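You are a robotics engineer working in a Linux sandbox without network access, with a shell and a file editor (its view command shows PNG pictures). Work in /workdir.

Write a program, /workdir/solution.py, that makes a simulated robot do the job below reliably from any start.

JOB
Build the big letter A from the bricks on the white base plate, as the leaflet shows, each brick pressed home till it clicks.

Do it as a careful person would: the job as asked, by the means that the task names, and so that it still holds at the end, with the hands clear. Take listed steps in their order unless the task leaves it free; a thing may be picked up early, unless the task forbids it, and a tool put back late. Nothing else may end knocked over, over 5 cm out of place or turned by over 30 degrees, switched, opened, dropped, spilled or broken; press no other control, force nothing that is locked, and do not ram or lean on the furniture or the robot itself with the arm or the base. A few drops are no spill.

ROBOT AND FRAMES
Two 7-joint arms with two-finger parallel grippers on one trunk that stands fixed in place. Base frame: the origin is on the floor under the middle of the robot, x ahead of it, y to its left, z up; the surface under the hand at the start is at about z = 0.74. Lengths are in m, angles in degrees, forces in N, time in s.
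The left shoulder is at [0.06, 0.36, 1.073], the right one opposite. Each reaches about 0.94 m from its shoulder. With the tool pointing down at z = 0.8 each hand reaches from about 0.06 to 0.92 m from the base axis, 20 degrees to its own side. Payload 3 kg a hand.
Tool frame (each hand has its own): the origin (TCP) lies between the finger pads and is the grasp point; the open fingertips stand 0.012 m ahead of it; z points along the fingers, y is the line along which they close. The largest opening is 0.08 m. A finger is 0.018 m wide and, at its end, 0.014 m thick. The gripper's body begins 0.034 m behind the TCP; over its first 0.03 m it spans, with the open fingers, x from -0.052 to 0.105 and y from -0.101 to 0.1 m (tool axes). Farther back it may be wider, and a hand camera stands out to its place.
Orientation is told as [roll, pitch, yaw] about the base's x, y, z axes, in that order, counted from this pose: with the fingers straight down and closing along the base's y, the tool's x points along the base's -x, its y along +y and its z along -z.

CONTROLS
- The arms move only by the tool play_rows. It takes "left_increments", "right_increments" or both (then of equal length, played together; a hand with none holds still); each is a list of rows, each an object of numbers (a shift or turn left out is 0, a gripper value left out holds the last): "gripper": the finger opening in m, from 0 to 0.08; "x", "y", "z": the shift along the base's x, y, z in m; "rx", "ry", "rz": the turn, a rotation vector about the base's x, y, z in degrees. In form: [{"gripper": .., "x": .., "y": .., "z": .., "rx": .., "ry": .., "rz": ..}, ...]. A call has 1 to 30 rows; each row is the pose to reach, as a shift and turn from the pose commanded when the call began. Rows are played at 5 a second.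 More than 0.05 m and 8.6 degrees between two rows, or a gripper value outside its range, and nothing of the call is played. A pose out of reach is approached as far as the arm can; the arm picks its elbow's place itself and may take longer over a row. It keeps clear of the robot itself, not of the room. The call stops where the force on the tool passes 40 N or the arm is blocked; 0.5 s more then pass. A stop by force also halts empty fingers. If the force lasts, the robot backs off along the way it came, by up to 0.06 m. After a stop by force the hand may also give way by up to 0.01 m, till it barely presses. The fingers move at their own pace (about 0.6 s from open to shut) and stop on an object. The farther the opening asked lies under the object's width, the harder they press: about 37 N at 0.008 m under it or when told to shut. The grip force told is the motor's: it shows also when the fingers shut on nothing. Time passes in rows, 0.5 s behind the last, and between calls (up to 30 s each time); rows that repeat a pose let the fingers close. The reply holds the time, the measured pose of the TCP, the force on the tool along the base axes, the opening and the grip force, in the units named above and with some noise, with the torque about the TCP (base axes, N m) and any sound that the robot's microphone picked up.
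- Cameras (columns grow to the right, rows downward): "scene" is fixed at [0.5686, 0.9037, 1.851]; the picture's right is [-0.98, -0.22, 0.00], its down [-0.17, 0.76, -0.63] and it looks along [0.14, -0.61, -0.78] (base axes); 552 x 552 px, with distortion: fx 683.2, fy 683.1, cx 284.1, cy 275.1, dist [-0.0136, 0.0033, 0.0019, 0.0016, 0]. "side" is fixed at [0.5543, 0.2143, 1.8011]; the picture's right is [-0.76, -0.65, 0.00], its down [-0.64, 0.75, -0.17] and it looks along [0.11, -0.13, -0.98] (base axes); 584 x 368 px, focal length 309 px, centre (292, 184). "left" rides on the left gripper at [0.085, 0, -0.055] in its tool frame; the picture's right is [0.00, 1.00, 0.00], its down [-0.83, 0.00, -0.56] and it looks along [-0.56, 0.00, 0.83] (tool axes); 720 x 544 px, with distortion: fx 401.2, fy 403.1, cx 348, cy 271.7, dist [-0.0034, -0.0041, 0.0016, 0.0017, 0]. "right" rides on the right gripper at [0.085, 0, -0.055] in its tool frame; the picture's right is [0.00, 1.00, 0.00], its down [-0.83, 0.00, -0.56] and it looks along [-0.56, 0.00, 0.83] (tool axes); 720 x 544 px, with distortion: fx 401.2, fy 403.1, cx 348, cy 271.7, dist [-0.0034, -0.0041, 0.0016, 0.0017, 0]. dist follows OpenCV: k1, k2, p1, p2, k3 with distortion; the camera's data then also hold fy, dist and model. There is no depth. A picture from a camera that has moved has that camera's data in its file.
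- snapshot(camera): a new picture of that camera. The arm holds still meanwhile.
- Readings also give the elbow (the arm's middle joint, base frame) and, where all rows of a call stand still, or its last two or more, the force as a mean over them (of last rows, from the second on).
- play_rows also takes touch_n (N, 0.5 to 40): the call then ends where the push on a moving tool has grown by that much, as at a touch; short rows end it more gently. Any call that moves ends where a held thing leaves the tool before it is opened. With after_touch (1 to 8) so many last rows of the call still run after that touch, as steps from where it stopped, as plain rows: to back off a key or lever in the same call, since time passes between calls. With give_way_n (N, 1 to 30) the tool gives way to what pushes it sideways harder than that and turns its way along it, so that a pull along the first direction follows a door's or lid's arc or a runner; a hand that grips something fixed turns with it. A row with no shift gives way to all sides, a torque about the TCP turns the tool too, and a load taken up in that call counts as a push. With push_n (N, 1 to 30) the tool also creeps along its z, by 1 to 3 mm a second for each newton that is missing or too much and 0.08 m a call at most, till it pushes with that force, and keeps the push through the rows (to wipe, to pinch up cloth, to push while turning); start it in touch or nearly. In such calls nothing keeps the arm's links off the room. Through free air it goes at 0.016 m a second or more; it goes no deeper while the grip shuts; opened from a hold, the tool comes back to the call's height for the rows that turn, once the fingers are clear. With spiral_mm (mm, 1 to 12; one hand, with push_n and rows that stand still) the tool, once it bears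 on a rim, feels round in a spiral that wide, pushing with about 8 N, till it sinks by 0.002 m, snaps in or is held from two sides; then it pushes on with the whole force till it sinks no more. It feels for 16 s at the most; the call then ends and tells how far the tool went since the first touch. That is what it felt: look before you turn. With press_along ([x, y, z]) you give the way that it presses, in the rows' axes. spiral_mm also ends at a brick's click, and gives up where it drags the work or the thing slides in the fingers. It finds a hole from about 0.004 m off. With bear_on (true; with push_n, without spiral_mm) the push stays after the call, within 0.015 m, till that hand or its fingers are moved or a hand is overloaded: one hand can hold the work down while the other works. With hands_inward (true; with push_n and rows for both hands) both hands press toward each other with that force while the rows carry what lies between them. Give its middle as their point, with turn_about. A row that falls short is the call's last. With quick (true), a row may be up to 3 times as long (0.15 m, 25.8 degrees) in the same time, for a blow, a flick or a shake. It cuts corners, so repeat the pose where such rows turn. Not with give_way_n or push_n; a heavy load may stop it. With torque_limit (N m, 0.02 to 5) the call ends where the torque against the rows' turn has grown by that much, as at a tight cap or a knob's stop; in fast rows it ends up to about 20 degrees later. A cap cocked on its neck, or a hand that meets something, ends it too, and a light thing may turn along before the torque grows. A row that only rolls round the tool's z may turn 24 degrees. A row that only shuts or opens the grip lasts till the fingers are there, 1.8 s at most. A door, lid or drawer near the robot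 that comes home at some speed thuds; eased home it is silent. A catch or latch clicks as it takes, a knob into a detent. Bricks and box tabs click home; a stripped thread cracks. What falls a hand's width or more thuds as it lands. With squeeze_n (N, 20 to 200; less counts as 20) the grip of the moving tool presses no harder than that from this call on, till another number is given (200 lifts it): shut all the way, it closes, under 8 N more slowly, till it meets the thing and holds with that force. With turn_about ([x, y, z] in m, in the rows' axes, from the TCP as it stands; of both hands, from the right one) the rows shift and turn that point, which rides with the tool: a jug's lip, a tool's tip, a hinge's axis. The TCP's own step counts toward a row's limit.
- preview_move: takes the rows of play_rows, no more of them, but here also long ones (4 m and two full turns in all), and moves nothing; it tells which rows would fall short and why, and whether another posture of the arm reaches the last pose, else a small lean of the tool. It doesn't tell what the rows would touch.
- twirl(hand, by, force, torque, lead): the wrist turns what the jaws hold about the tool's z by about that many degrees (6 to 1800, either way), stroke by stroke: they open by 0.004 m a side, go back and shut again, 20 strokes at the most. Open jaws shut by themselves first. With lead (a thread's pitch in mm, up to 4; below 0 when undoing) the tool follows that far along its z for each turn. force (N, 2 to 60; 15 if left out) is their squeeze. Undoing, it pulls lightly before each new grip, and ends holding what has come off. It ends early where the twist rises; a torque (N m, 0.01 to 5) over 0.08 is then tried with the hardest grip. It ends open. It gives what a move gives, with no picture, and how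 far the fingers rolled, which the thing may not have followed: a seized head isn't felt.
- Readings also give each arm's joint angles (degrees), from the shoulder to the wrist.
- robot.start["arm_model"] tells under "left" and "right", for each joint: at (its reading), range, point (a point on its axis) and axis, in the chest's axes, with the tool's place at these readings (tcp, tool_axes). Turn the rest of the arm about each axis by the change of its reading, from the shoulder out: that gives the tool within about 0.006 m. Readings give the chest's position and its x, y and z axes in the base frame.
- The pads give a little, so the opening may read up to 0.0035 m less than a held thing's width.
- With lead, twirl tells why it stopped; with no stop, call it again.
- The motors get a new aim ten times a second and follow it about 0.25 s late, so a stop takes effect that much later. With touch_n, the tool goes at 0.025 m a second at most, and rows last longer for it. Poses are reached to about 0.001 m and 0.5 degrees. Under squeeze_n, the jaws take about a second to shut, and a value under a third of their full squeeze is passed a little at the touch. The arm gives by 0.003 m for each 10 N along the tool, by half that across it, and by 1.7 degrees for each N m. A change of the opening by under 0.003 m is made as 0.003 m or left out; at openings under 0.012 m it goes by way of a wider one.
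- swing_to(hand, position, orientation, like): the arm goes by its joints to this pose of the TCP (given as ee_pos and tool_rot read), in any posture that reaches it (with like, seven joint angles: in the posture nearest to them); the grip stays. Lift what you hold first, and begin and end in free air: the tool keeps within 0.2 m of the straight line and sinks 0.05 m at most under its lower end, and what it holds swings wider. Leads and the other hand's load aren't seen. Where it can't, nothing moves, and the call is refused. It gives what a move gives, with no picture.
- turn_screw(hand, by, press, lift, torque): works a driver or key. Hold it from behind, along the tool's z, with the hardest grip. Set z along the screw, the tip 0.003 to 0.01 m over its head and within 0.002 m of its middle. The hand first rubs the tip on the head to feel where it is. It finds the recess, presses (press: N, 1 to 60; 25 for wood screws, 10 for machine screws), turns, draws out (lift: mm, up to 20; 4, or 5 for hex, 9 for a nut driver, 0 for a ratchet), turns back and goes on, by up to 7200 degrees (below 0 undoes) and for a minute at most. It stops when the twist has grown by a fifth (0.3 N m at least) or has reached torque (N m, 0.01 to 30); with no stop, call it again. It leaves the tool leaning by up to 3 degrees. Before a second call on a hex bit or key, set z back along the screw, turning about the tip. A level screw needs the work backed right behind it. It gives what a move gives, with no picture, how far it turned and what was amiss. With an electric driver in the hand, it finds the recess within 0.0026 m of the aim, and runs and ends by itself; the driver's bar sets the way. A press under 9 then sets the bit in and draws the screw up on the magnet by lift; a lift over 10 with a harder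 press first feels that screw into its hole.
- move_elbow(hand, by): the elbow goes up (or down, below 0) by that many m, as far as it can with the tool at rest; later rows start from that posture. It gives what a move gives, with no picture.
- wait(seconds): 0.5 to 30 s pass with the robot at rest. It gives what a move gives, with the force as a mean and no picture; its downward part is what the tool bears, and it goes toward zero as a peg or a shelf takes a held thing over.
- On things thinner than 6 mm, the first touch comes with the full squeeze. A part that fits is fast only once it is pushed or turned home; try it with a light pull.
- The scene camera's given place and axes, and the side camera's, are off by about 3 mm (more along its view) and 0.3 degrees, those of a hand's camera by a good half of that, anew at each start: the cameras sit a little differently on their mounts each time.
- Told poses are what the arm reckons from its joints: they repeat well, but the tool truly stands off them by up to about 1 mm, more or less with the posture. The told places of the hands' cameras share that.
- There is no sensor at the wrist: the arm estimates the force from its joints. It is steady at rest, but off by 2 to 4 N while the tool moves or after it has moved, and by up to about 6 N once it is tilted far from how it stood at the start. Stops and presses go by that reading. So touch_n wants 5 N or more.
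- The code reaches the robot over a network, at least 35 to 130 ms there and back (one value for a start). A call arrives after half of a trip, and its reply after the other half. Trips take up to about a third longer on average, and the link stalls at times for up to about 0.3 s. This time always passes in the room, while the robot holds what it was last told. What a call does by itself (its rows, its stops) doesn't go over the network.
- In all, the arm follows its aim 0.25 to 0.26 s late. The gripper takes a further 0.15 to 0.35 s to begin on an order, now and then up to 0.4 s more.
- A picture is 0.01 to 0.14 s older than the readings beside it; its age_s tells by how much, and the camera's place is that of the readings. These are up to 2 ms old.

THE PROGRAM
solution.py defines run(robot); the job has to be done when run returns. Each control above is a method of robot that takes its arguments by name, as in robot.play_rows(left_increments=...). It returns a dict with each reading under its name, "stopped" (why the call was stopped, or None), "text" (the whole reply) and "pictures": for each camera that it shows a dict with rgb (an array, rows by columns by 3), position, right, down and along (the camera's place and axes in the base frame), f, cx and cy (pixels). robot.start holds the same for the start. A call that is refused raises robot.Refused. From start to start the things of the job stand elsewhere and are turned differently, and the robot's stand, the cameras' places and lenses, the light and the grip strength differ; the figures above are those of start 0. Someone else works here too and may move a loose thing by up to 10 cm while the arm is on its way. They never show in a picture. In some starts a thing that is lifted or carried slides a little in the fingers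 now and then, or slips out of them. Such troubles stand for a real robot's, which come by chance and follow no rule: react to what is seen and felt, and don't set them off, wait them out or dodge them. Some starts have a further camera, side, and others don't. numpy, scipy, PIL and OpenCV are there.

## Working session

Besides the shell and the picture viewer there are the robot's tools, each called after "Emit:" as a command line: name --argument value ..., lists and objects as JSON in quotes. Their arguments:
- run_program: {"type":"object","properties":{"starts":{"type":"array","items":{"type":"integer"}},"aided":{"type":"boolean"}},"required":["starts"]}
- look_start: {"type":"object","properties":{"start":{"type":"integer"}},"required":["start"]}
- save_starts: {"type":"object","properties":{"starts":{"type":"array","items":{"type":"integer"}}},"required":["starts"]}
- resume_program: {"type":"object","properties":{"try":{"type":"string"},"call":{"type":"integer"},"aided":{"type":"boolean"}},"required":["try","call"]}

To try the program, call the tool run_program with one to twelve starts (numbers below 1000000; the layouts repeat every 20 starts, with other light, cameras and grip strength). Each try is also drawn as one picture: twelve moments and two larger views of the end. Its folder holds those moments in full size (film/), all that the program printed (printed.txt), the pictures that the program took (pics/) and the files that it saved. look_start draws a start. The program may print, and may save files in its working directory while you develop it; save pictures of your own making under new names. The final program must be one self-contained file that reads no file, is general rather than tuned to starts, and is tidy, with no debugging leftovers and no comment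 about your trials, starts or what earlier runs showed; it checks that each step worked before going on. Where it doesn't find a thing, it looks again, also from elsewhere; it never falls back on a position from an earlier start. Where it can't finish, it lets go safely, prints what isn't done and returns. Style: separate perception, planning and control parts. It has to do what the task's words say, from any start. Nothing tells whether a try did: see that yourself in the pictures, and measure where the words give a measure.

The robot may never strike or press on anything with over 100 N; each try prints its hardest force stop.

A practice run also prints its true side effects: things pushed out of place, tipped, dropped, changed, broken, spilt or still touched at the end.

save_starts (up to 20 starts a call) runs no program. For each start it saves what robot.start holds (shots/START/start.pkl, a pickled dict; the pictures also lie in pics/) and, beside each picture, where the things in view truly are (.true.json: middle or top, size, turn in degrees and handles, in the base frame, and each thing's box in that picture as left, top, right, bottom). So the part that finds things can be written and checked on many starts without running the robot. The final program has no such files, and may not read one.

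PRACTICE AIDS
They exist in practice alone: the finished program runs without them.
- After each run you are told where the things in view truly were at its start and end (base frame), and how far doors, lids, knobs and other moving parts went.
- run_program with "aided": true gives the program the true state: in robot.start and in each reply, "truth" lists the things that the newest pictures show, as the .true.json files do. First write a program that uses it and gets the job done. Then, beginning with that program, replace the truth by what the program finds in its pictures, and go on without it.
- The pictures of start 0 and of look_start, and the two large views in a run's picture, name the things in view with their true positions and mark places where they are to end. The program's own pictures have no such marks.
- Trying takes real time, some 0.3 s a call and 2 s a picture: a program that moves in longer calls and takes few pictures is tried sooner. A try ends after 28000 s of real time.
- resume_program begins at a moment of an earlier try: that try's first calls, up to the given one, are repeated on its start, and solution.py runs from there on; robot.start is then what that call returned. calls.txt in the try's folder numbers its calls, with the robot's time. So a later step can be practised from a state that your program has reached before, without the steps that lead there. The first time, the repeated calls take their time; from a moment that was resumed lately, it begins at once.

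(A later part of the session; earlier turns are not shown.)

```bash
cd /workdir; awk '/yellow/{f=1} f' runs/044_start134/notes.txt | cut -c1-200 | head -130
```

```text
[3]     view left [0.5  0.27 1.08] for ['survey', 'take_stock', 'persist'] missing ['blue2x3', 'orange2x3', 'red2x3', 'green2x3', 'yellow2x10', 'pink2x6', 'pinksloped 2x2']
[3]     find_build None None None
[6]     view right [ 0.5  -0.27  1.08] for ['survey', 'take_stock', 'persist'] missing ['blue2x3', 'orange2x3', 'red2x3', 'yellow2x10', 'pink2x6']
[6]     find_build None None None
[9]     view left [0.62 0.2  1.08] for ['survey', 'take_stock', 'persist'] missing ['blue2x3', 'yellow2x10']
[9]     find_build 0.96 609 False
[9]     leaflet False
[13]     view right [ 0.62 -0.2   1.08] for ['survey', 'take_stock', 'persist'] missing []
[13]     find_build 0.98 465 [1.5 1.2 1.7]
[13]     leaflet False
[17]     view left [0.7  0.07 1.04] for ['survey', 'take_stock', 'persist'] missing []
[17]     find_build 0.99 887 [-1.7 -1.8 -1.6]
[17]     leaflet [ 0.94 -0.01]
[25] blue 2x3 brick: left BUILD cost 5.7 open 0.056 hold [ 0.  0. 21.] from [0.674 0.425 0.764] tilt 28 to [0.823 0.021 0.765] tilt 28
[31]     follow 0.95 827 [1.1 2.6 0.6]
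    set_on   [ 0.1  0.  -0.2] [-1.4 -0.8 16. ] 
[36]     heard click in ['play', 'press', 'set_on']
    set_on   [ 0.4  0.  -2.4] [-2.   0.3 16.2] 
    set_on   [-0.1  0.3 -2.4] [-0.6  0.   0.6] 
[37]     set_on (0, 0) height 0.9 squeeze 25.2
[40]     follow 0.94 873 [-0.   0.6  0.6]
[48] blue 2x3 brick: left BUILD cost 0.2 open 0.056 hold [ 0.  0. 18.] from [0.664 0.348 0.761] tilt 0 to [0.711 0.113 0.764] tilt 0
[54]     follow 0.98 476 [-0.5 -0.3 -0.4]
    set_on   [ 0.1 -0.1 -0.6] [-2.2  0.  15.7] 
[59]     heard click in ['play', 'press', 'set_on']
    set_on   [ 0.  -0.3 -3.3] [-1.2 -0.3 14.2] 
    set_on   [-0.1 -0.3 -3.3] [ 0.8 -0.2 -1.2] 
[60]     set_on (0, 0) height 0.0 squeeze 25.4
[63]     follow 0.98 1028 [-0.2 -0.  -0.3]
[71] orange 2x3 brick: left BUILD cost 5.2 open 0.056 hold [ 0.  0. 21.] from [0.59  0.416 0.764] tilt 28 to [0.823 0.023 0.784] tilt 28
[77]     follow 0.95 843 [-0.1  1.2  0.6]
[77]     SLID 3.6 [0.9 0.1 2.9] [0.2 1.2 0. ]
    set_on   [0.5 0.5 1. ] [-1.8  0.6 16.6] 
    set_on   [0.4 0.7 1. ] [ 0.   0.3 -0.4] 
[82]     set_on (0, 0) height 4.3 squeeze 25.4
[86]     MISSED/FREE
[88]     follow 0.93 809 [ 0.5 -0.5 -0.3]
    set_on   [ 0.5 -0.  -0.9] [ 1.   1.1 14.1] 
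[93]     heard click in ['play', 'press', 'set_on']
    set_on   [ 0.4 -0.1 -3.8] [-2.4  2.3 15.8] 
    set_on   [ 0.6  0.2 -3.8] [ 0.4  1.9 -0.6] 
[94]     set_on (0, 0) height -0.5 squeeze 24.8
[97]     follow 0.97 835 [ 0.2  0.8 -0.2]
[122] orange 2x3 brick: right BUILD cost 8.8 open 0.056 hold [ 0.  0. 21.] from [ 0.727 -0.358  0.765] tilt 28 to [0.712 0.114 0.786] tilt 28
[128]     follow 0.97 728 [ 0.1 -1.6  0.6]
    set_on   [ 0.1 -0.1 -0.7] [-3.3 -2.  15. ] 
[133]     heard click in ['play', 'press', 'set_on']
    set_on   [ 0.2 -0.  -3.3] [-3.6 -2.6 18.9] 
    set_on   [ 0.3  0.1 -3.3] [-2.1 -0.6  0.9] 
[134]     set_on (0, 0) height 0.0 squeeze 25.4
[137]     follow 0.98 1005 [ 0.3 -0.3 -0. ]
[149] red 2x3 brick: right BUILD cost 9.0 open 0.072 hold [ 0.  5. 21.] from [ 0.617 -0.307  0.765] tilt 28 to [0.808 0.028 0.805] tilt 28
[155]     follow 0.95 1019 [-0.3 -0.1 -0.6]
    set_on   [0.3 0.4 0.3] [-2.9 -1.5 13.5] 
[160]     heard click in ['play', 'press', 'set_on']
    set_on   [ 0.2  0.3 -2.6] [-0.2  1.1 14.2] 
    set_on   [ 0.   0.1 -2.6] [-0.1  1.   3.1] 
[161]     set_on (0, 0) height 0.7 squeeze 25.0
[164]     follow 0.91 1018 [-0.2 -0.1 -0. ]
[176] red 2x3 brick: right BUILD cost 7.4 open 0.056 hold [ 8.  0. 20.] from [ 0.672 -0.195  0.765] tilt 20 to [0.717 0.107 0.805] tilt 20
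[182]     follow 0.98 674 [ 0.   0.7 -0.3]
    set_on   [ 0.  0. -1.] [-1.7 -1.2 10.6] 
[187]     heard click in ['play', 'press', 'set_on']
    set_on   [-0.1 -0.1 -3.5] [-4.  -1.  16.5] 
    set_on   [-0.2 -0.1 -3.5] [-2.9  1.6  2. ] 
[188]     set_on (0, 0) height -0.2 squeeze 24.6
[191]     follow 0.95 897 [ 0.4 -0.2  0.6]
[200] green 2x3 brick: left BUILD cost 3.5 open 0.056 hold [ 0.  0. 20.] from [0.599 0.334 0.764] tilt 20 to [0.811 0.032 0.824] tilt 20
[206]     follow 0.97 674 [-0.7  1.2 -1.2]
    set_on   [ 0.5  0.1 -0. ] [ 0.6  0.7 15. ] 
[211]     heard click in ['play', 'press', 'set_on']
    set_on   [ 0.5 -0.  -3. ] [-2.3  1.3 16.6] 
    set_on   [ 0.4  0.1 -3. ] [ 1.8 -0.7 -0.4] 
[212]     set_on (0, 0) height 0.3 squeeze 25.6
[215]     follow 0.96 705 [0.4 0.1 0.4]
[223] green 2x3 brick: left BUILD cost 0.2 open 0.056 hold [ 0.  0. 18.] from [0.692 0.263 0.762] tilt 0 to [0.725 0.104 0.822] tilt 0
[229]     follow 0.95 777 [-0.6 -0.3 -1.1]
    set_on   [ 0.3 -0.2 -0.5] [ 1.5  0.7 15.6] 
[234]     heard click in ['play', 'press', 'set_on']
    set_on   [ 0.7 -0.2 -3.2] [-0.7  0.8 17.3] 
    set_on   [ 0.7  0.3 -3.2] [1.  0.2 1. ] 
[235]     set_on (0, 0) height 0.1 squeeze 25.1
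[238]     follow 0.96 1291 [0.2 0.1 0.5]
[246] yellow 2x10 brick: left BUILD cost 0.9 open 0.056 hold [ 4.  0. 18.] from [0.762 0.39  0.762] tilt 0 to [0.765 0.071 0.84 ] tilt 0
[252]     follow 0.91 490 [ 0.6  0.2 -0.1]
    set_on   [ 0.4 -0.5  0.5] [-4.5  0.3 19.4] 
    set_on   [ 0.1 -0.7  0.5] [-1.7 -0.1 -1.2] 
[257]     set_on (0, 0) height 3.8 squeeze 24.4
[263]     CAUGHT
    press_on [ 0.1 -0.6 -2.5] [ 0.2 -0.5 15.7] 
    press_on [ 0.1 -0.6 -2.6] [-2.8  1.  29.6] 
    press_on [ 0.1 -0.6 -2.6] [-1.6  1.7 33.4] 
    press_on [ 0.1 -0.6 -2.6] [-2.7  2.1 36.3] 
    press_on [-0.2 -0.8 -2.5] [-0.5 -0.4  1.4] 
[274]     top height 1.7
    press_on [-0.3  0.3 -3.4] [-2.   2.4 15.8] 
    press_on [-0.3  0.3 -3.9] [-7.1  5.4 27.7] 
    press_on [-0.2  0.4 -3.9] [-5.6  4.6 33.4] 
    press_on [-0.2  0.4 -3.9] [-6.5  4.8 35.3] 
    press_on [-0.3  0.5 -3.9] [ 0.   2.1 -0.4] 
[282]     top height 0.4
[285]     heard click in ['play', 'press', 'press_on_top']
    press_on [-0.1 -0.1 -0.6] [-0.8  1.4 18. ] 
    press_on [-0.2  0.  -0.5] [ 1.1  1.  -0.3] 
[287]     top height 1.0
[289]     follow 0.95 1060 [ 0.8 -0.1  0.4]
[296]     search blue 2x3 ['close_in', 'approach']
[298]     swung from [29.1, -18.7, -60.9, 131.4, -19.0, 59.3, 14.4]
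[301]     view right [ 0.54 -0.23  1.04] for ['survey', 'search', 'close_in'] missing ['blue2x3']
[301]     find_build 0.99 516 [-0.2 -3.6  2.2]
[301]     found [(array([ 0.722, -0.285,  0.754]), array([0.  , 0.01, 1.  ])), (array([ 0.69 , -0.219,  0.754]), array([0.  , 0.01, 1.  ]))]
[301]     NOT THERE False blue 2x3 brick: left BUILD cost 7.3 open 0.056 hold [ 8.  0. 19.] from [ 0.592 -0.22   0.763] tilt 10 to [0.794 0.048 0.86 ] tilt 10
[309] blue 2x3 brick: right BUILD cost 6.8 open 0.064 hold [ 0.  0. 20.] from [ 0.723 -0.283  0.765] tilt 21 to [0.799 0.039 0.864] tilt 20
[315]     follow 0.94 1435 [-0.2  3.2 -1.4]
    set_on   [0.2 0.1 0.2] [-0.7 -0.1 17.3] 
    set_on   [ 0.2  0.1 -0.2] [-2.2 -0.6 19.8] 
    set_on   [ 0.1  0.  -0.2] [-0.2  1.3  0.4] 
[321]     set_on (0, 0) height 3.1 squeeze 25.3
[327]     CAUGHT
    press_on [-0.3  0.6 -2.2] [-3.4 -1.8 18.3] 
[334]     heard click in ['play', 'press', 'press_on_top']
    press_on [ 0.4  0.4 -3.9] [-1.5 -2.1 25.2] 
    press_on [ 0.3  0.4 -3.9] [-1.2  0.1  2.9] 
[336]     top height -2.0
[338]     follow None None None
[338]     NEWEST NOT SHOWN
[342]     view left [0.7  0.07 1.04] for ['confirm', 'work_on', 'persist'] missing []
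[342]     find_build None None None
[342]     NEWEST NOT SHOWN
[345]     view left [0.7  0.15 1.04] for ['confirm', 'work_on', 'persist'] missing []
```

View /workdir/runs/044_start134/film.png

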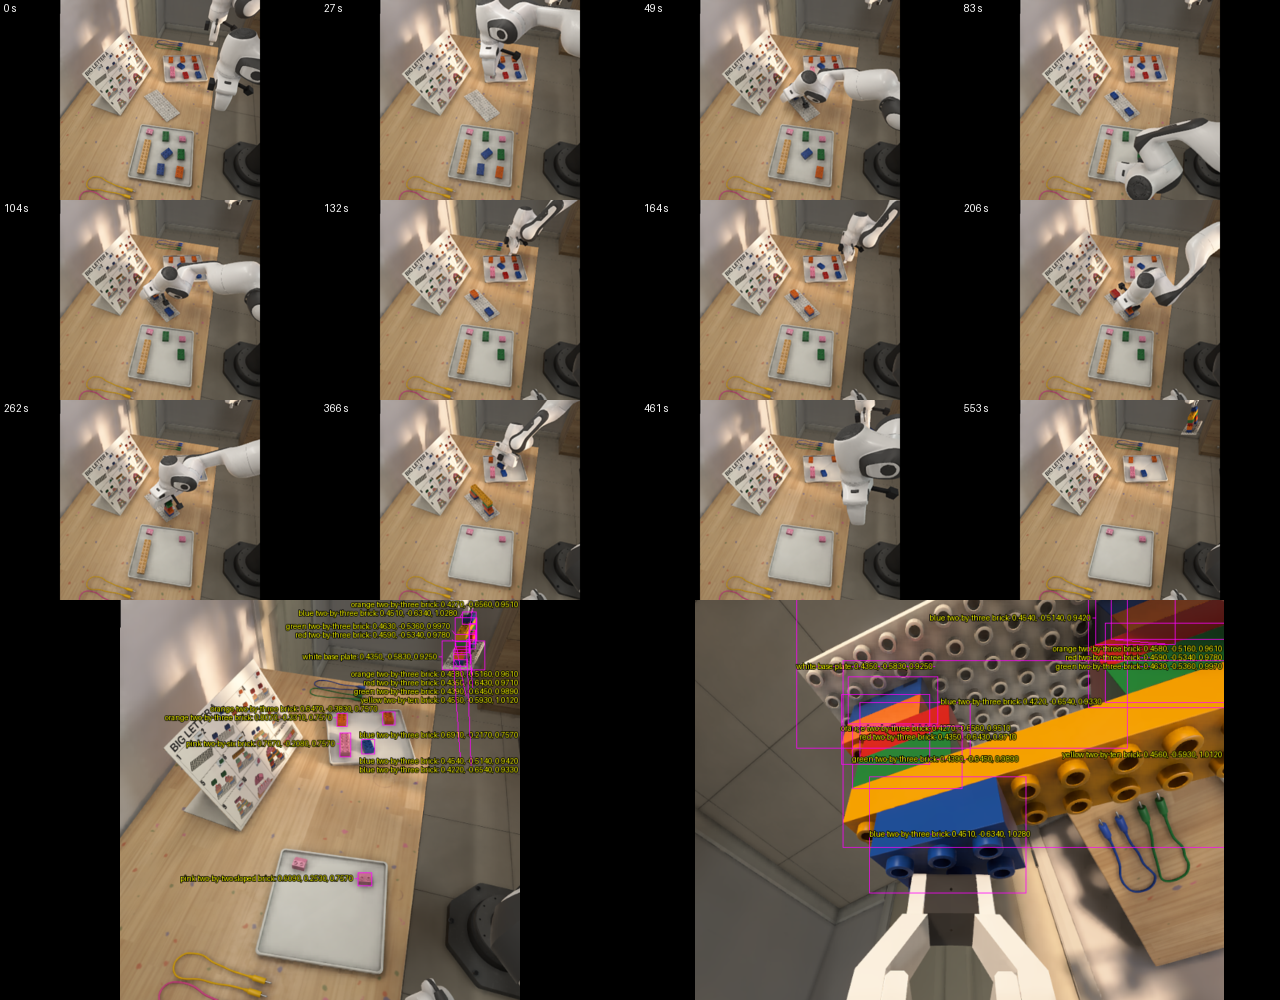

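```bash
cd /workdir && wc -l dev/src/*.py && cat dev/src/60_job.py
```

```text
   18 dev/src/00_head.py
  226 dev/src/10_geo.py
  244 dev/src/20_view.py
  417 dev/src/30_find.py
  312 dev/src/40_plan.py
  162 dev/src/50_arm.py
  416 dev/src/60_job.py
 1795 total


# ============================================================ the job

LOOKOUTS = [(0.50, 0.27), (0.62, 0.20), (0.44, 0.40), (0.50, 0.0), (0.66, 0.38), (0.38, 0.14), (0.70, 0.04)]
HOVER_HEIGHT = 0.04
ATTEMPTS = 14           # tries at one place in the letter
PROBES = [(0, 0), (0, 0), (-0.4, 0), (0.4, 0), (0, -0.4), (0, 0.4), (-0.8, 0)]    # mm off the aim, try by try
SIGHT_BIAS = 0.0002     # by which a seat looks nearer to the camera than the held brick does
HOME = 0.002            # a brick that is higher than this over its seat hasn't gone down its studs
STUD_FORCE = 3.3        # about what it takes to press one stud home
MOST_HOLD_UPS = 5


class Impasse(Exception):
    """The job can't be finished."""


class Builder:
    def __init__(self, robot):
        self.arms = [Arm(robot, "left"), Arm(robot, "right")]
        self.scene = Scene()
        self.hold_ups = 0
        self.side_step = 0.04 * X
        self.failed = []        # the plans that came to nothing since a brick was last taken
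        self.silent = []        # the bricks that went down without a click

    # ---- getting about

    def park(self, arm):
        """Take a hand out to its side, and undo there what the arm's joints have wandered."""
        way = self.way_to(arm, parking(arm))
        by_rows = not arm.is_wound() or arm.can_move(*way)
        if by_rows:
            arm.move(*way)
        else:
            arm.rise(max(way[-1][2, 3] - arm.pose[2, 3], 0))
        if arm.is_wound() or not by_rows:
            arm.swing_to(parking(arm), PARKED_POSTURE)

    def unwind(self):
        for arm in self.arms:
            if arm.is_wound() and not arm.held:
                with contextlib.suppress(Setback):
                    self.park(arm)

    def make_room(self, arm, *goals):
        """Park the other hand unless it is up in the air and far enough from where this one goes."""
        other = self.arms[arm is self.arms[0]]
        clear = min(0.6, 0.42 + max(other.outward * T[1, 3] for T in goals))
        if other.outward * other.pose[1, 3] < clear or other.pose[2, 3] < 0.95:
            self.park(other)

    def way_to(self, arm, goal):
        return route(arm, arm.aim, goal, self.scene.obstacles(), arm.held)

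    def travel(self, arm, goal, opening=WIDE_OPEN):
        """Bring a hand somewhere over the table, with the other one out of the way."""
        self.make_room(arm, goal)
        arm.move(*self.way_to(arm, goal), opening=None if arm.held else opening)

    def views(self, near=None):
        """Pictures from one place after another: first about a point, then all over the table."""
        places = [(arm, viewpoint(x, arm.outward * y)) for x, y in LOOKOUTS for arm in self.arms]
        if near is not None:
            arm = self.arms[int(near[1] < 0)]
            places = [(arm, viewpoint(np.clip(near[0] + dx, 0.35, 0.7), near[1] + dy, 1.04, 10))
                      for dx, dy in ((-0.06, 0), (0.02, 0.08), (0.02, -0.08))] + places
        for arm, place in places:
            self.unwind()
            self.make_room(arm, place)
            if arm.can_move(*self.way_to(arm, place)):
                self.travel(arm, place)
                yield arm.past_load(arm.look())

    def survey(self, enough, near=None, most=None):
        """Look at the table till enough is known, in so many pictures at most; says whether it is."""
        views = itertools.islice(self.views(near), most)
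        while not enough() and (view := next(views, None)):
            self.scene.see_trays(view)
            self.scene.find_build(view)
            self.scene.see_leaflet(view)
            self.scene.see_bricks(view)
        return enough()

    def search(self, kind, near=None):
        """Look for a brick that isn't where it was, at last also as one that may have fallen over."""
        scene, looks = self.scene, itertools.count()

        def found():
            if next(looks) == 2:
                scene.tumbled.add(kind)
            return scene.surplus(kind) == 0

        self.survey(found, near)

    def search_anew(self, kind):
        """Forget how the loose bricks of a kind lie, and look for them again, each time from another side."""
        scene, self.side_step = self.scene, turn(Z, 100) @ self.side_step
        near = next((brick.middle + self.side_step for brick in scene.loose[::-1] if brick.kind == kind), None)
        scene.loose = [brick for brick in scene.loose if brick.kind != kind]
        self.failed, scene.felt = [], []
        self.search(kind, near)

    # ---- taking a brick

    def choose(self, slot):
        """The best plan for a place in the letter that hasn't failed and that the arm can truly follow, or None."""
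        plans = Planner(self.arms, self.scene, slot).plans()
        untried = (plan for plan in plans if not any(plan.resembles(other, 0.006, 12) for other in self.failed))
        for plan in itertools.islice(untried, 30):
            arm, hold, obstacles = plan.arm, plan.grasp.hold, self.scene.obstacles(plan.brick)
            onward = route(arm, plan.pick, plan.goal @ hold, obstacles, Brick(plan.brick.kind, inverse(hold)))
            self.make_room(arm, plan.pick, onward[-1])
            if arm.can_move(*route(arm, arm.aim, plan.pick, obstacles), *onward):
                return plan
        return None

    def close_in(self, plan, first):
        """Go for a plan's brick, first part of the way, then to just over it, and look; says whether it is there."""
        arm, brick, scene = plan.arm, plan.brick, self.scene
        obstacles = Solids(scene.obstacles())
        place = sighting(arm, plan.pick, obstacles) if first else shifted(plan.pick, 0.032 * Z)
        if first and not arm.can_move(*self.way_to(arm, place)):
            return False
        if opening_for(place, WIDE_OPEN, obstacles, [0]):
            self.travel(arm, place, WIDE_OPEN if first else max(plan.opening, 0.06))
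        else:
            arm.grip(plan.opening)
            self.travel(arm, place, plan.opening)
        known = scene.surplus(brick.kind)
        scene.see_bricks(arm.look())
        if first and brick in scene.loose and len(self.failed) < 3:     # its edges weren't made out
            scene.loose.remove(brick)
        if scene.surplus(brick.kind) >= known:
            return True
        self.search(brick.kind, brick.middle)
        return False

    def approach(self, slot):
        """Bring the open hand just over a brick, and return a plan for it that has stood through two looks."""
        looks, last = 0, None
        self.unwind()
        for _ in range(8):
            plan = self.choose(slot)
            if plan is None:
                self.search_anew(slot.kind)
                raise Setback(f"no way was found to take a {slot.name}")
            if looks and not plan.resembles(last, 0.03, 30):
                looks, self.failed = 0, self.failed + [last]
            self.failed.append(plan)    # unless it goes well
            if looks == 2:
                return plan
            if self.close_in(plan, first=not looks):
                looks, last = looks + 1, self.failed.pop()
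            else:
                looks = 0
        raise Setback(f"no {slot.name} could be seen well enough")

    def pick(self, plan):
        arm, brick, tool = plan.arm, plan.brick, plan.pick
        arm.move(shifted(tool, 0.028 * Z), opening=plan.opening)
        if abs(arm.opening - plan.opening) > 0.002:
            arm.grip(plan.opening)
        arm.feel_down(tool, 8, 0.005)
        if arm.pose[2, 3] - tool[2, 3] > 0.003:
            self.scene.felt += under_fingertips(arm.pose, arm.opening)
            raise Setback(f"the fingers met something over the {brick.name}")
        arm.grip(0.0)
        if abs(arm.opening + 0.001 - plan.grasp.width) > 0.003 or arm.squeeze < 8:
            arm.release(plan.opening)
            arm.rise(0.04)
            raise Setback(f"the fingers didn't close on the {brick.name} as planned")
        self.scene.loose.remove(brick)
        self.failed, self.scene.felt = [], []
        held = brick.carried(inverse(arm.pose))
        arm.held = held.carried(pose(-(held.pose @ plan.grasp.hold)[1, 3] * Y))    # the fingers centre it

    def measure_held(self, arm, view):
        """Update the held brick's pose from a picture."""
        held = fit_held(view.without(brick.box for brick in self.scene.structure()), arm.held)
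        if held is None:
            raise Setback(f"the {arm.held.name} can't be made out in the fingers")
        arm.held = held

    # ---- leaving a brick

    def lay_down(self, arm, goal):
        """Set the held brick down at a pose and let it go."""
        self.travel(arm, shifted(goal @ inverse(arm.held.pose), 0.03 * Z))
        arm.held = fit_held(arm.look(), arm.held) or arm.held
        tool = goal @ inverse(arm.held.pose)
        arm.move(shifted(tool, 0.01 * Z))
        arm.feel_down(shifted(tool, -0.004 * Z), 5, 0.002)
        self.let_go(arm)

    def let_go(self, arm):
        laid = arm.held.carried(arm.pose)
        self.scene.loose.append(laid)
        if tilt_of(laid.pose) > 10:
            self.scene.tumbled.add(laid.kind)
        arm.release(arm.opening + 0.013)
        arm.rise(0.05)
        return laid

    def put_down(self, arm):
        """Free a hand of its brick."""
        for goal in ways_to_put_down(arm, self.scene):
            self.make_room(arm, goal)
            if arm.can_move(*self.way_to(arm, goal @ inverse(arm.held.pose))):
                return self.lay_down(arm, goal)
        raise Setback(f"no place was found to leave the {arm.held.name}")

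    # ---- building a brick in

    def seat_pose(self, arm, slot):
        """The tool's pose at which the held brick sits in its place."""
        goals = [slot.carried(self.scene.plate).pose @ half for half in slot.shape.turns]
        for goal in leavings(arm, goals, Solids(self.scene.obstacles())):
            seat = goal @ inverse(arm.held.pose)
            self.make_room(arm, seat)
            if angle_between(seat, arm.pose) < 5 or arm.can_move(*self.way_to(arm, seat)):
                return seat
        raise Setback(f"the {slot.name} can't be built in as it is held")

    def find_plate(self):
        scene, before = self.scene, self.scene.plate
        if not self.survey(lambda: scene.plate is not before, before[:3, 3]):
            raise Setback("the plate can't be found")

    def hover(self, arm, slot):
        """Hold the brick over its place, a long one to the side of it, and measure both in one picture."""
        for _ in range(3):
            seat = self.seat_pose(arm, slot)
            aside = seat[:3, 1] * np.sign(seat[:3, 1] @ (arm.shoulder - seat[:3, 3]))
            self.travel(arm, shifted(seat, HOVER_HEIGHT * Z + 0.045 * aside * (slot.shape in (MIDDLE, LONG))))
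            view = arm.look()
            if self.scene.follow_build(arm.past_load(view)):
                return self.measure_held(arm, view)
            self.find_plate()
        raise Setback("the plate doesn't look right from near by")

    def set_on(self, arm, slot, probe):
        """Lower the held brick onto its studs, with a last look just over them, and press as hard as
        the grip allows. Returns how high over its seat it then is."""
        seat = self.seat_pose(arm, slot)
        spare = 0.0015 * slot.carried(self.scene.plate).pose[:3, 0] * slot.shape.sloped
        arm.move(shifted(seat, 0.028 * Z + spare), shifted(seat, 0.008 * Z + spare))
        view = arm.look()
        self.measure_held(arm, view)
        fit = fit_build(arm.past_load(view), self.scene.built, self.scene.plate, 0.002)
        if fit and fit.hit.sum() > 220:     # a long brick hides too much of the model from here
            self.scene.plate = blend(self.scene.plate, fit.pose, 0.7)
        seat = self.seat_pose(arm, slot) @ pose(np.r_[arm.trim + probe, 0] / 1000 - SIGHT_BIAS * X)
        arm.move(shifted(seat, 0.006 * Z))
        force = STUD_FORCE * len(np.vstack(supports(slot)))
        arm.press(shifted(seat, 0.0033 * Z), force, min(0.85 * arm.squeeze, force + 12))
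        return arm.pose[2, 3] - seat[2, 3]

    def is_caught(self, arm):
        """Try the held brick with a small lift and a step aside: it is on its studs unless the model is seen
        to stay behind. If it is, it is set down again."""
        level = arm.aim
        arm.rise(0.007)
        lifted, before = arm.aim, arm.past_load(arm.look())
        arm.move(lifted @ pose(0.004 * Y))
        if stayed_behind(before, arm.past_load(arm.look()), self.scene.built, self.scene.plate):
            return False
        arm.move(lifted)
        arm.feel_down(shifted(level, -0.004 * Z), 6, 0.001)
        return True

    def press_on_top(self, arm, point, clicked):
        """Press on a point with the shut fingertips, less hard if the brick has clicked and is down.
        Returns how high over the point they stayed."""
        tool = poking(arm, point)
        if arm.opening > 0.005:
            arm.grip(0.0)
        arm.move(shifted(tool, 0.02 * Z), shifted(tool, 0.007 * Z))
        arm.feel_down(shifted(tool, -0.008 * Z), 6, 0.001)
        arm.press(arm.aim, 24, 18 if clicked and arm.pose[2, 3] - tool[2, 3] < HOME else HARDEST_PRESS)
        height = arm.pose[2, 3] - tool[2, 3]
        arm.rise(0.02)
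        return height

    def press_home(self, arm, slot, clicks, height=np.inf):
        """Let go of a brick that is on its studs, and press on it, over each support in turn,
        till it is down and a click was heard since `clicks` were counted."""
        scene, laid = self.scene, self.let_go(arm)
        along = [studs[:, 0].mean() - 0.005 * slot.shape.sloped for studs in supports(slot)]
        points = apply(slot.carried(scene.plate).pose, grid(along, [0], [BRICK_H + STUD_H]))
        heights = [height if len(points) == 1 else np.inf] * len(points)
        for i in list(range(len(points))) * 3:
            if arm.clicks > clicks and max(heights) < HOME:
                break
            heights[i] = self.press_on_top(arm, points[i], arm.clicks > clicks)
        if arm.opening < 0.005:     # shut fingers hide the brick from the camera
            arm.grip(WIDE_OPEN)
        if max(heights) > HOME:
            raise Setback(f"the {slot.name} didn't go down its studs")
        scene.loose.remove(laid)
        scene.built.append(slot)
        if arm.clicks == clicks:
            self.silent.append(slot)

    def build_in(self, arm, slot):
        """Get the held brick onto its studs, with a slightly different aim each time that it misses them."""
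        for probe in PROBES:
            self.hover(arm, slot)
            clicks = arm.clicks
            height = self.set_on(arm, slot, probe)
            if (height < HOME and arm.clicks > clicks) or self.is_caught(arm):
                arm.trim = np.clip(arm.trim + 0.7 * np.array(probe), -0.6, 0.6)
                return self.press_home(arm, slot, clicks, height)
        raise Setback(f"the {slot.name} doesn't find its studs")

    def confirm(self, arm, slot):
        """See the new brick in its place, from elsewhere if need be; else find where it has got to."""
        scene, view = self.scene, arm.look()
        if scene.shows_newest(view, scene.follow_build(view)):
            return
        for view in itertools.islice(self.views(scene.plate[:3, 3]), 5):
            if scene.shows_newest(view, scene.find_build(view)):
                return
        scene.built.remove(slot)
        self.search(slot.kind, scene.plate[:3, 3])
        if scene.surplus(slot.kind) < 0:
            raise Impasse(f"a {slot.name} was pressed home, but isn't seen in its place")
        raise Setback(f"the {slot.name} came off again")

    # ---- the whole

    def recover(self):
        """Get both hands empty, and find a brick that has fallen."""
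        for arm in self.arms:
            if arm.held and arm.opening < 0.012:
                kind, arm.held = arm.held.kind, None
                self.scene.tumbled.add(kind)
                self.search(kind, arm.pose[:3, 3])
            elif arm.held:
                self.put_down(arm)

    def back_off(self):
        """After a hold-up: both hands up and aside, and a new look at the table."""
        self.withdraw()
        self.survey(lambda: False, most=2)
        self.hold_ups += 1
        if self.hold_ups > MOST_HOLD_UPS:
            raise Impasse("the arms keep being held up")

    def withdraw(self):
        for arm in sorted(self.arms, key=lambda arm: -arm.pose[2, 3]):
            with contextlib.suppress(Setback):
                arm.rise(np.clip(1.0 - arm.pose[2, 3], 0.01, 0.1))
                self.park(arm)

    def persist(self, step):
        """Repeat a step till it says that it is done, putting things in order after each setback."""
        trouble = None
        for _ in range(ATTEMPTS):
            try:
                if isinstance(trouble, HeldUp):
                    self.back_off()
                trouble = None
                self.recover()
                if step():
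                    return
            except Setback as setback:
                print(f"Setback: {setback}.")
                trouble = setback
        raise Impasse(trouble or "no way was found to go on")

    def take_stock(self):
        scene = self.scene
        self.survey(lambda: scene.plate is not None and len(scene.trays) > 1 and not scene.missing())
        if scene.plate is None:
            raise Setback("the plate can't be found")
        self.survey(lambda: scene.leaflet is not None, scene.plate[:3, 3], most=3)
        return True

    def work_on(self, slot):
        """Build a brick into a place of the letter, or else move one as a step towards that; says which."""
        if slot in self.scene.built:
            self.confirm(min(self.arms, key=lambda arm: distance(arm.pose, self.scene.plate)), slot)
            return True
        plan = self.approach(slot)
        self.pick(plan)
        if plan.brick.foot > TABLE_Z + PLATE_H and self.scene.on_model(plan.brick) and self.is_caught(plan.arm):
            if np.linalg.norm(plan.brick.middle - slot.carried(self.scene.plate).middle) > 0.007:
                self.let_go(plan.arm)
                raise Impasse(f"a {plan.brick.name} is stuck at a wrong place")
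            self.press_home(plan.arm, slot, plan.arm.clicks)
        elif plan.final:
            self.build_in(plan.arm, slot)
        else:
            self.lay_down(plan.arm, plan.goal)
        return False

    def build(self):
        try:
            self.persist(self.take_stock)
            for slot in LETTER:
                self.persist(functools.partial(self.work_on, slot))
        except Impasse as impasse:
            print(f"Giving up: {impasse}.")
            with contextlib.suppress(Impasse):
                self.persist(lambda: True)
        self.withdraw()
        left = [slot.name for slot in LETTER if slot not in self.scene.built]
        print(f"Not built in: {', '.join(left)}." if left else "The letter A is built.")
        if self.silent:
            print(f"Pressed down, but not heard to click: {', '.join(slot.name for slot in self.silent)}.")


def run(robot):
    Builder(robot).build()
```

```bash
cd /workdir && cat dev/src/50_arm.py && cat dev/src/00_head.py
```

```text
# ============================================================ control

JOINT_STIFFNESS = 3000                  # N m for each radian, at the shoulder, the elbow and the wrist
GIVE_ACROSS, GIVE_ALONG = 0.00015, 0.0003   # m for each N, of the tool itself
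HARDEST_PRESS = 36
PARKED_POSTURE = [-35, -10, 0, 135, 0, 55, 0]


class Setback(Exception):
    """A step didn't work; the job looks again and makes a new plan."""


class HeldUp(Setback):
    """An arm met something, or fell short, on a way that was taken to be free."""


class Arm:
    """One arm with its gripper and camera."""

    def __init__(self, robot, side):
        self.robot, self.side = robot, side
        self.outward = 1 if side == "left" else -1
        model = robot.start["arm_model"][side]
        self.shoulder = np.add(robot.start["chest position"], np.array(model["point"][0]) @ robot.start["chest axes"])
        self.middle_roll = self.outward * np.mean(model["range"][-1])   # the arms mirror each other
        self.mount = self.white = None
        self.held = None        # the brick in the fingers, in the tool's frame
        self.trim = np.zeros(2)     # mm off what the camera shows, as bricks have found their studs so far
        self.clicks = 0
        self.read(robot.start)
        self.aim = self.pose    # the commanded pose, from which rows count

    def read(self, reply):
        rotation = Rotation.from_euler("xyz", reply[f"{self.side}_tool_rot"], degrees=True).as_matrix()
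        self.pose = pose(reply[f"{self.side}_ee_pos"], rotation @ DOWN)
        self.opening, self.squeeze = reply[f"{self.side}_grip_width"], reply[f"{self.side}_grasp_force"]
        self.force = np.array(reply[f"{self.side}_wrist_force"])
        self.joints, self.elbow = list(reply[f"{self.side}_joint angles"]), reply[f"{self.side}_elbow"]
        self.stopped = reply.get("stopped")

    def call(self, control, **arguments):
        """Use one of the robot's controls, and count the clicks heard meanwhile."""
        try:
            reply = getattr(self.robot, control)(**arguments)
        except self.robot.Refused as refusal:
            raise Setback(f"{control} was refused: {refusal}") from refusal
        self.clicks += "click" in str(reply.get("heard"))
        return reply

    def rows(self, poses, opening=None):
        grip = {} if opening is None else {"gripper": float(opening)}
        rows, last = [], np.zeros(3)
        for T in poses:
            change = change_between(self.aim, T)
            if np.linalg.norm(change[3:] - last) > 180:     # a turn goes on past half a revolution
                change[3:] -= 360 * unit(change[3:])
            last = change[3:]
            rows.append(dict(zip(("x", "y", "z", "rx", "ry", "rz"), change.tolist()), **grip))
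        return {f"{self.side}_increments": rows}

    def play(self, poses, opening=None, **options):
        """Play one call's rows, and notice if the held brick has left the fingers."""
        self.read(self.call("play_rows", **self.rows(poses, opening), **options))
        self.aim = self.pose if self.stopped else poses[-1]
        if self.held and self.opening < 0.012:
            raise Setback(f"the {self.held.name} slipped out of the fingers")

    def move(self, *waypoints, opening=None):
        """Go through free air, lingering for a row at each corner."""
        poses = []
        for start, goal in zip((self.aim,) + waypoints, waypoints):
            poses += poses[-1:] + glide(self, start, goal)
        while poses:
            count = len(poses) if len(poses) <= 30 else min(30, len(poses) - 4)
            self.play(poses[:count], opening)
            short = distance(self.pose, self.aim)
            if short > 0.003 and np.linalg.norm(self.force) > 10:   # it leans on something: ease off
                self.play(glide(self, self.aim, self.pose))
                raise HeldUp(f"the {self.side} hand met something")
            self.aim = blend(self.aim, self.pose, 1.0 if short > 0.003 else 0.2)
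            if self.stopped or short > 0.008:
                raise HeldUp(f"the {self.side} arm was held up: {self.stopped or 'it fell short'}")
            poses = poses[count:]
            if poses:
                poses = glide(self, self.aim, poses[0]) + poses[1:]

    def is_wound(self):
        """Whether the shoulder's joints have wandered against each other, towards their ends."""
        return abs(self.joints[2]) > 45

    def swing_to(self, goal, posture):
        orientation = Rotation.from_matrix(goal[:3, :3] @ DOWN).as_euler("xyz", degrees=True)
        self.read(self.call("swing_to", hand=self.side, position=goal[:3, 3].tolist(),
                            orientation=orientation.tolist(), like=posture))
        self.aim = self.pose

    def can_move(self, *waypoints):
        poses = [T for start, goal in zip((self.aim,) + waypoints, waypoints) for T in glide(self, start, goal)]
        picked = np.unique(np.linspace(0, len(poses) - 1, 30).round().astype(int))
        try:
            preview = self.call("preview_move", **self.rows([poses[i] for i in picked]))
        except Setback:
            return False
        return f"{self.side} hand would fall short" not in preview

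    def rise(self, height):
        self.move(shifted(self.aim, height * Z))

    def feel_down(self, goal, force, step):
        """Go slowly to a pose, but stop at a touch."""
        self.play(glide(self, self.aim, goal, max(step, distance(self.aim, goal) / 28)), touch_n=force)

    def give(self):
        """How far the tool is shifted and turned by each newton with which the work pushes it up."""
        tip, along = self.pose[:3, 3], self.pose[:3, 2]
        levers = tip - np.array([self.shoulder, self.elbow, tip - WRIST_BEHIND * along])
        turns = np.cross(levers, Z) / JOINT_STIFFNESS
        shift = np.cross(turns, levers).sum(0) + GIVE_ACROSS * Z + (GIVE_ALONG - GIVE_ACROSS) * along[2] * along
        return np.r_[shift, np.degrees(turns.sum(0))]

    def press(self, touch, force, most):
        """From the pose at which the tool touches, push down with that force, then ever harder till there is
        a click, and ease off again. The aim leans against the arm's give, so that the push is straight.
        What stands higher than the touch is pushed no harder, as it might snap in with a blow."""
        clicks, give = self.clicks, self.give()
        sunk, poses = 0.0, glide(self, self.aim, touch, 0.001)
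        for _ in range(7):
            force = min(force, most)
            goal = shifted(nudged(touch, -force * give, np.zeros(3)), -sunk * Z)
            poses += glide(self, (poses or [self.aim])[-1], goal, 0.0016)
            self.play(poses + poses[-1:])
            perched = self.pose[2, 3] > touch[2, 3] + 0.00045
            if self.clicks > clicks or self.stopped or perched or self.force[2] > most - 2:
                break
            sunk, force, poses = sunk + (force - self.force[2]) * give[2], force + 6, []
        rest = shifted(self.pose, 0.0002 * Z)
        self.play([blend(self.aim, rest, 0.6), rest])

    def grip(self, opening):
        self.play([self.aim], opening)
        if self.stopped:    # that halts the fingers, too
            self.play([self.aim], opening)

    def release(self, opening):
        self.held = None
        self.grip(opening)

    def look(self):
        """A new picture of the hand's camera; the first one with open fingers also calibrates it."""
        picture = self.call("snapshot", camera=self.side)["pictures"][self.side]
        if self.white is None:
            self.white = white_of(View(picture))
        if self.mount is None and self.opening > WIDE_OPEN - 0.0002:
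            self.mount = mount_of(View(picture))
        view = View(picture, CAMERA_MOUNT if self.mount is None else self.mount, self.white)
        fingers = finger_boxes(view.tool, self.opening)
        return view.without(Box(T, low - 0.0015, high + 0.0015) for T, low, high in fingers)

    def past_load(self, view):
        """The view with the held brick as a blocker."""
        return view.without([self.held.carried(view.tool).box] if self.held else [])
"""Build the big letter A of the leaflet from bricks on the white base plate.

Parts: geometry and models, perception, planning, control, and the job that joins them.
Lengths are in metres, angles in degrees; a pose is a 4 x 4 matrix in the base frame.
"""
import bisect
import contextlib
import copy
import functools
import heapq
import itertools
from collections import namedtuple

import cv2
import numpy as np
from scipy.spatial import ConvexHull
from scipy.spatial.transform import Rotation
```

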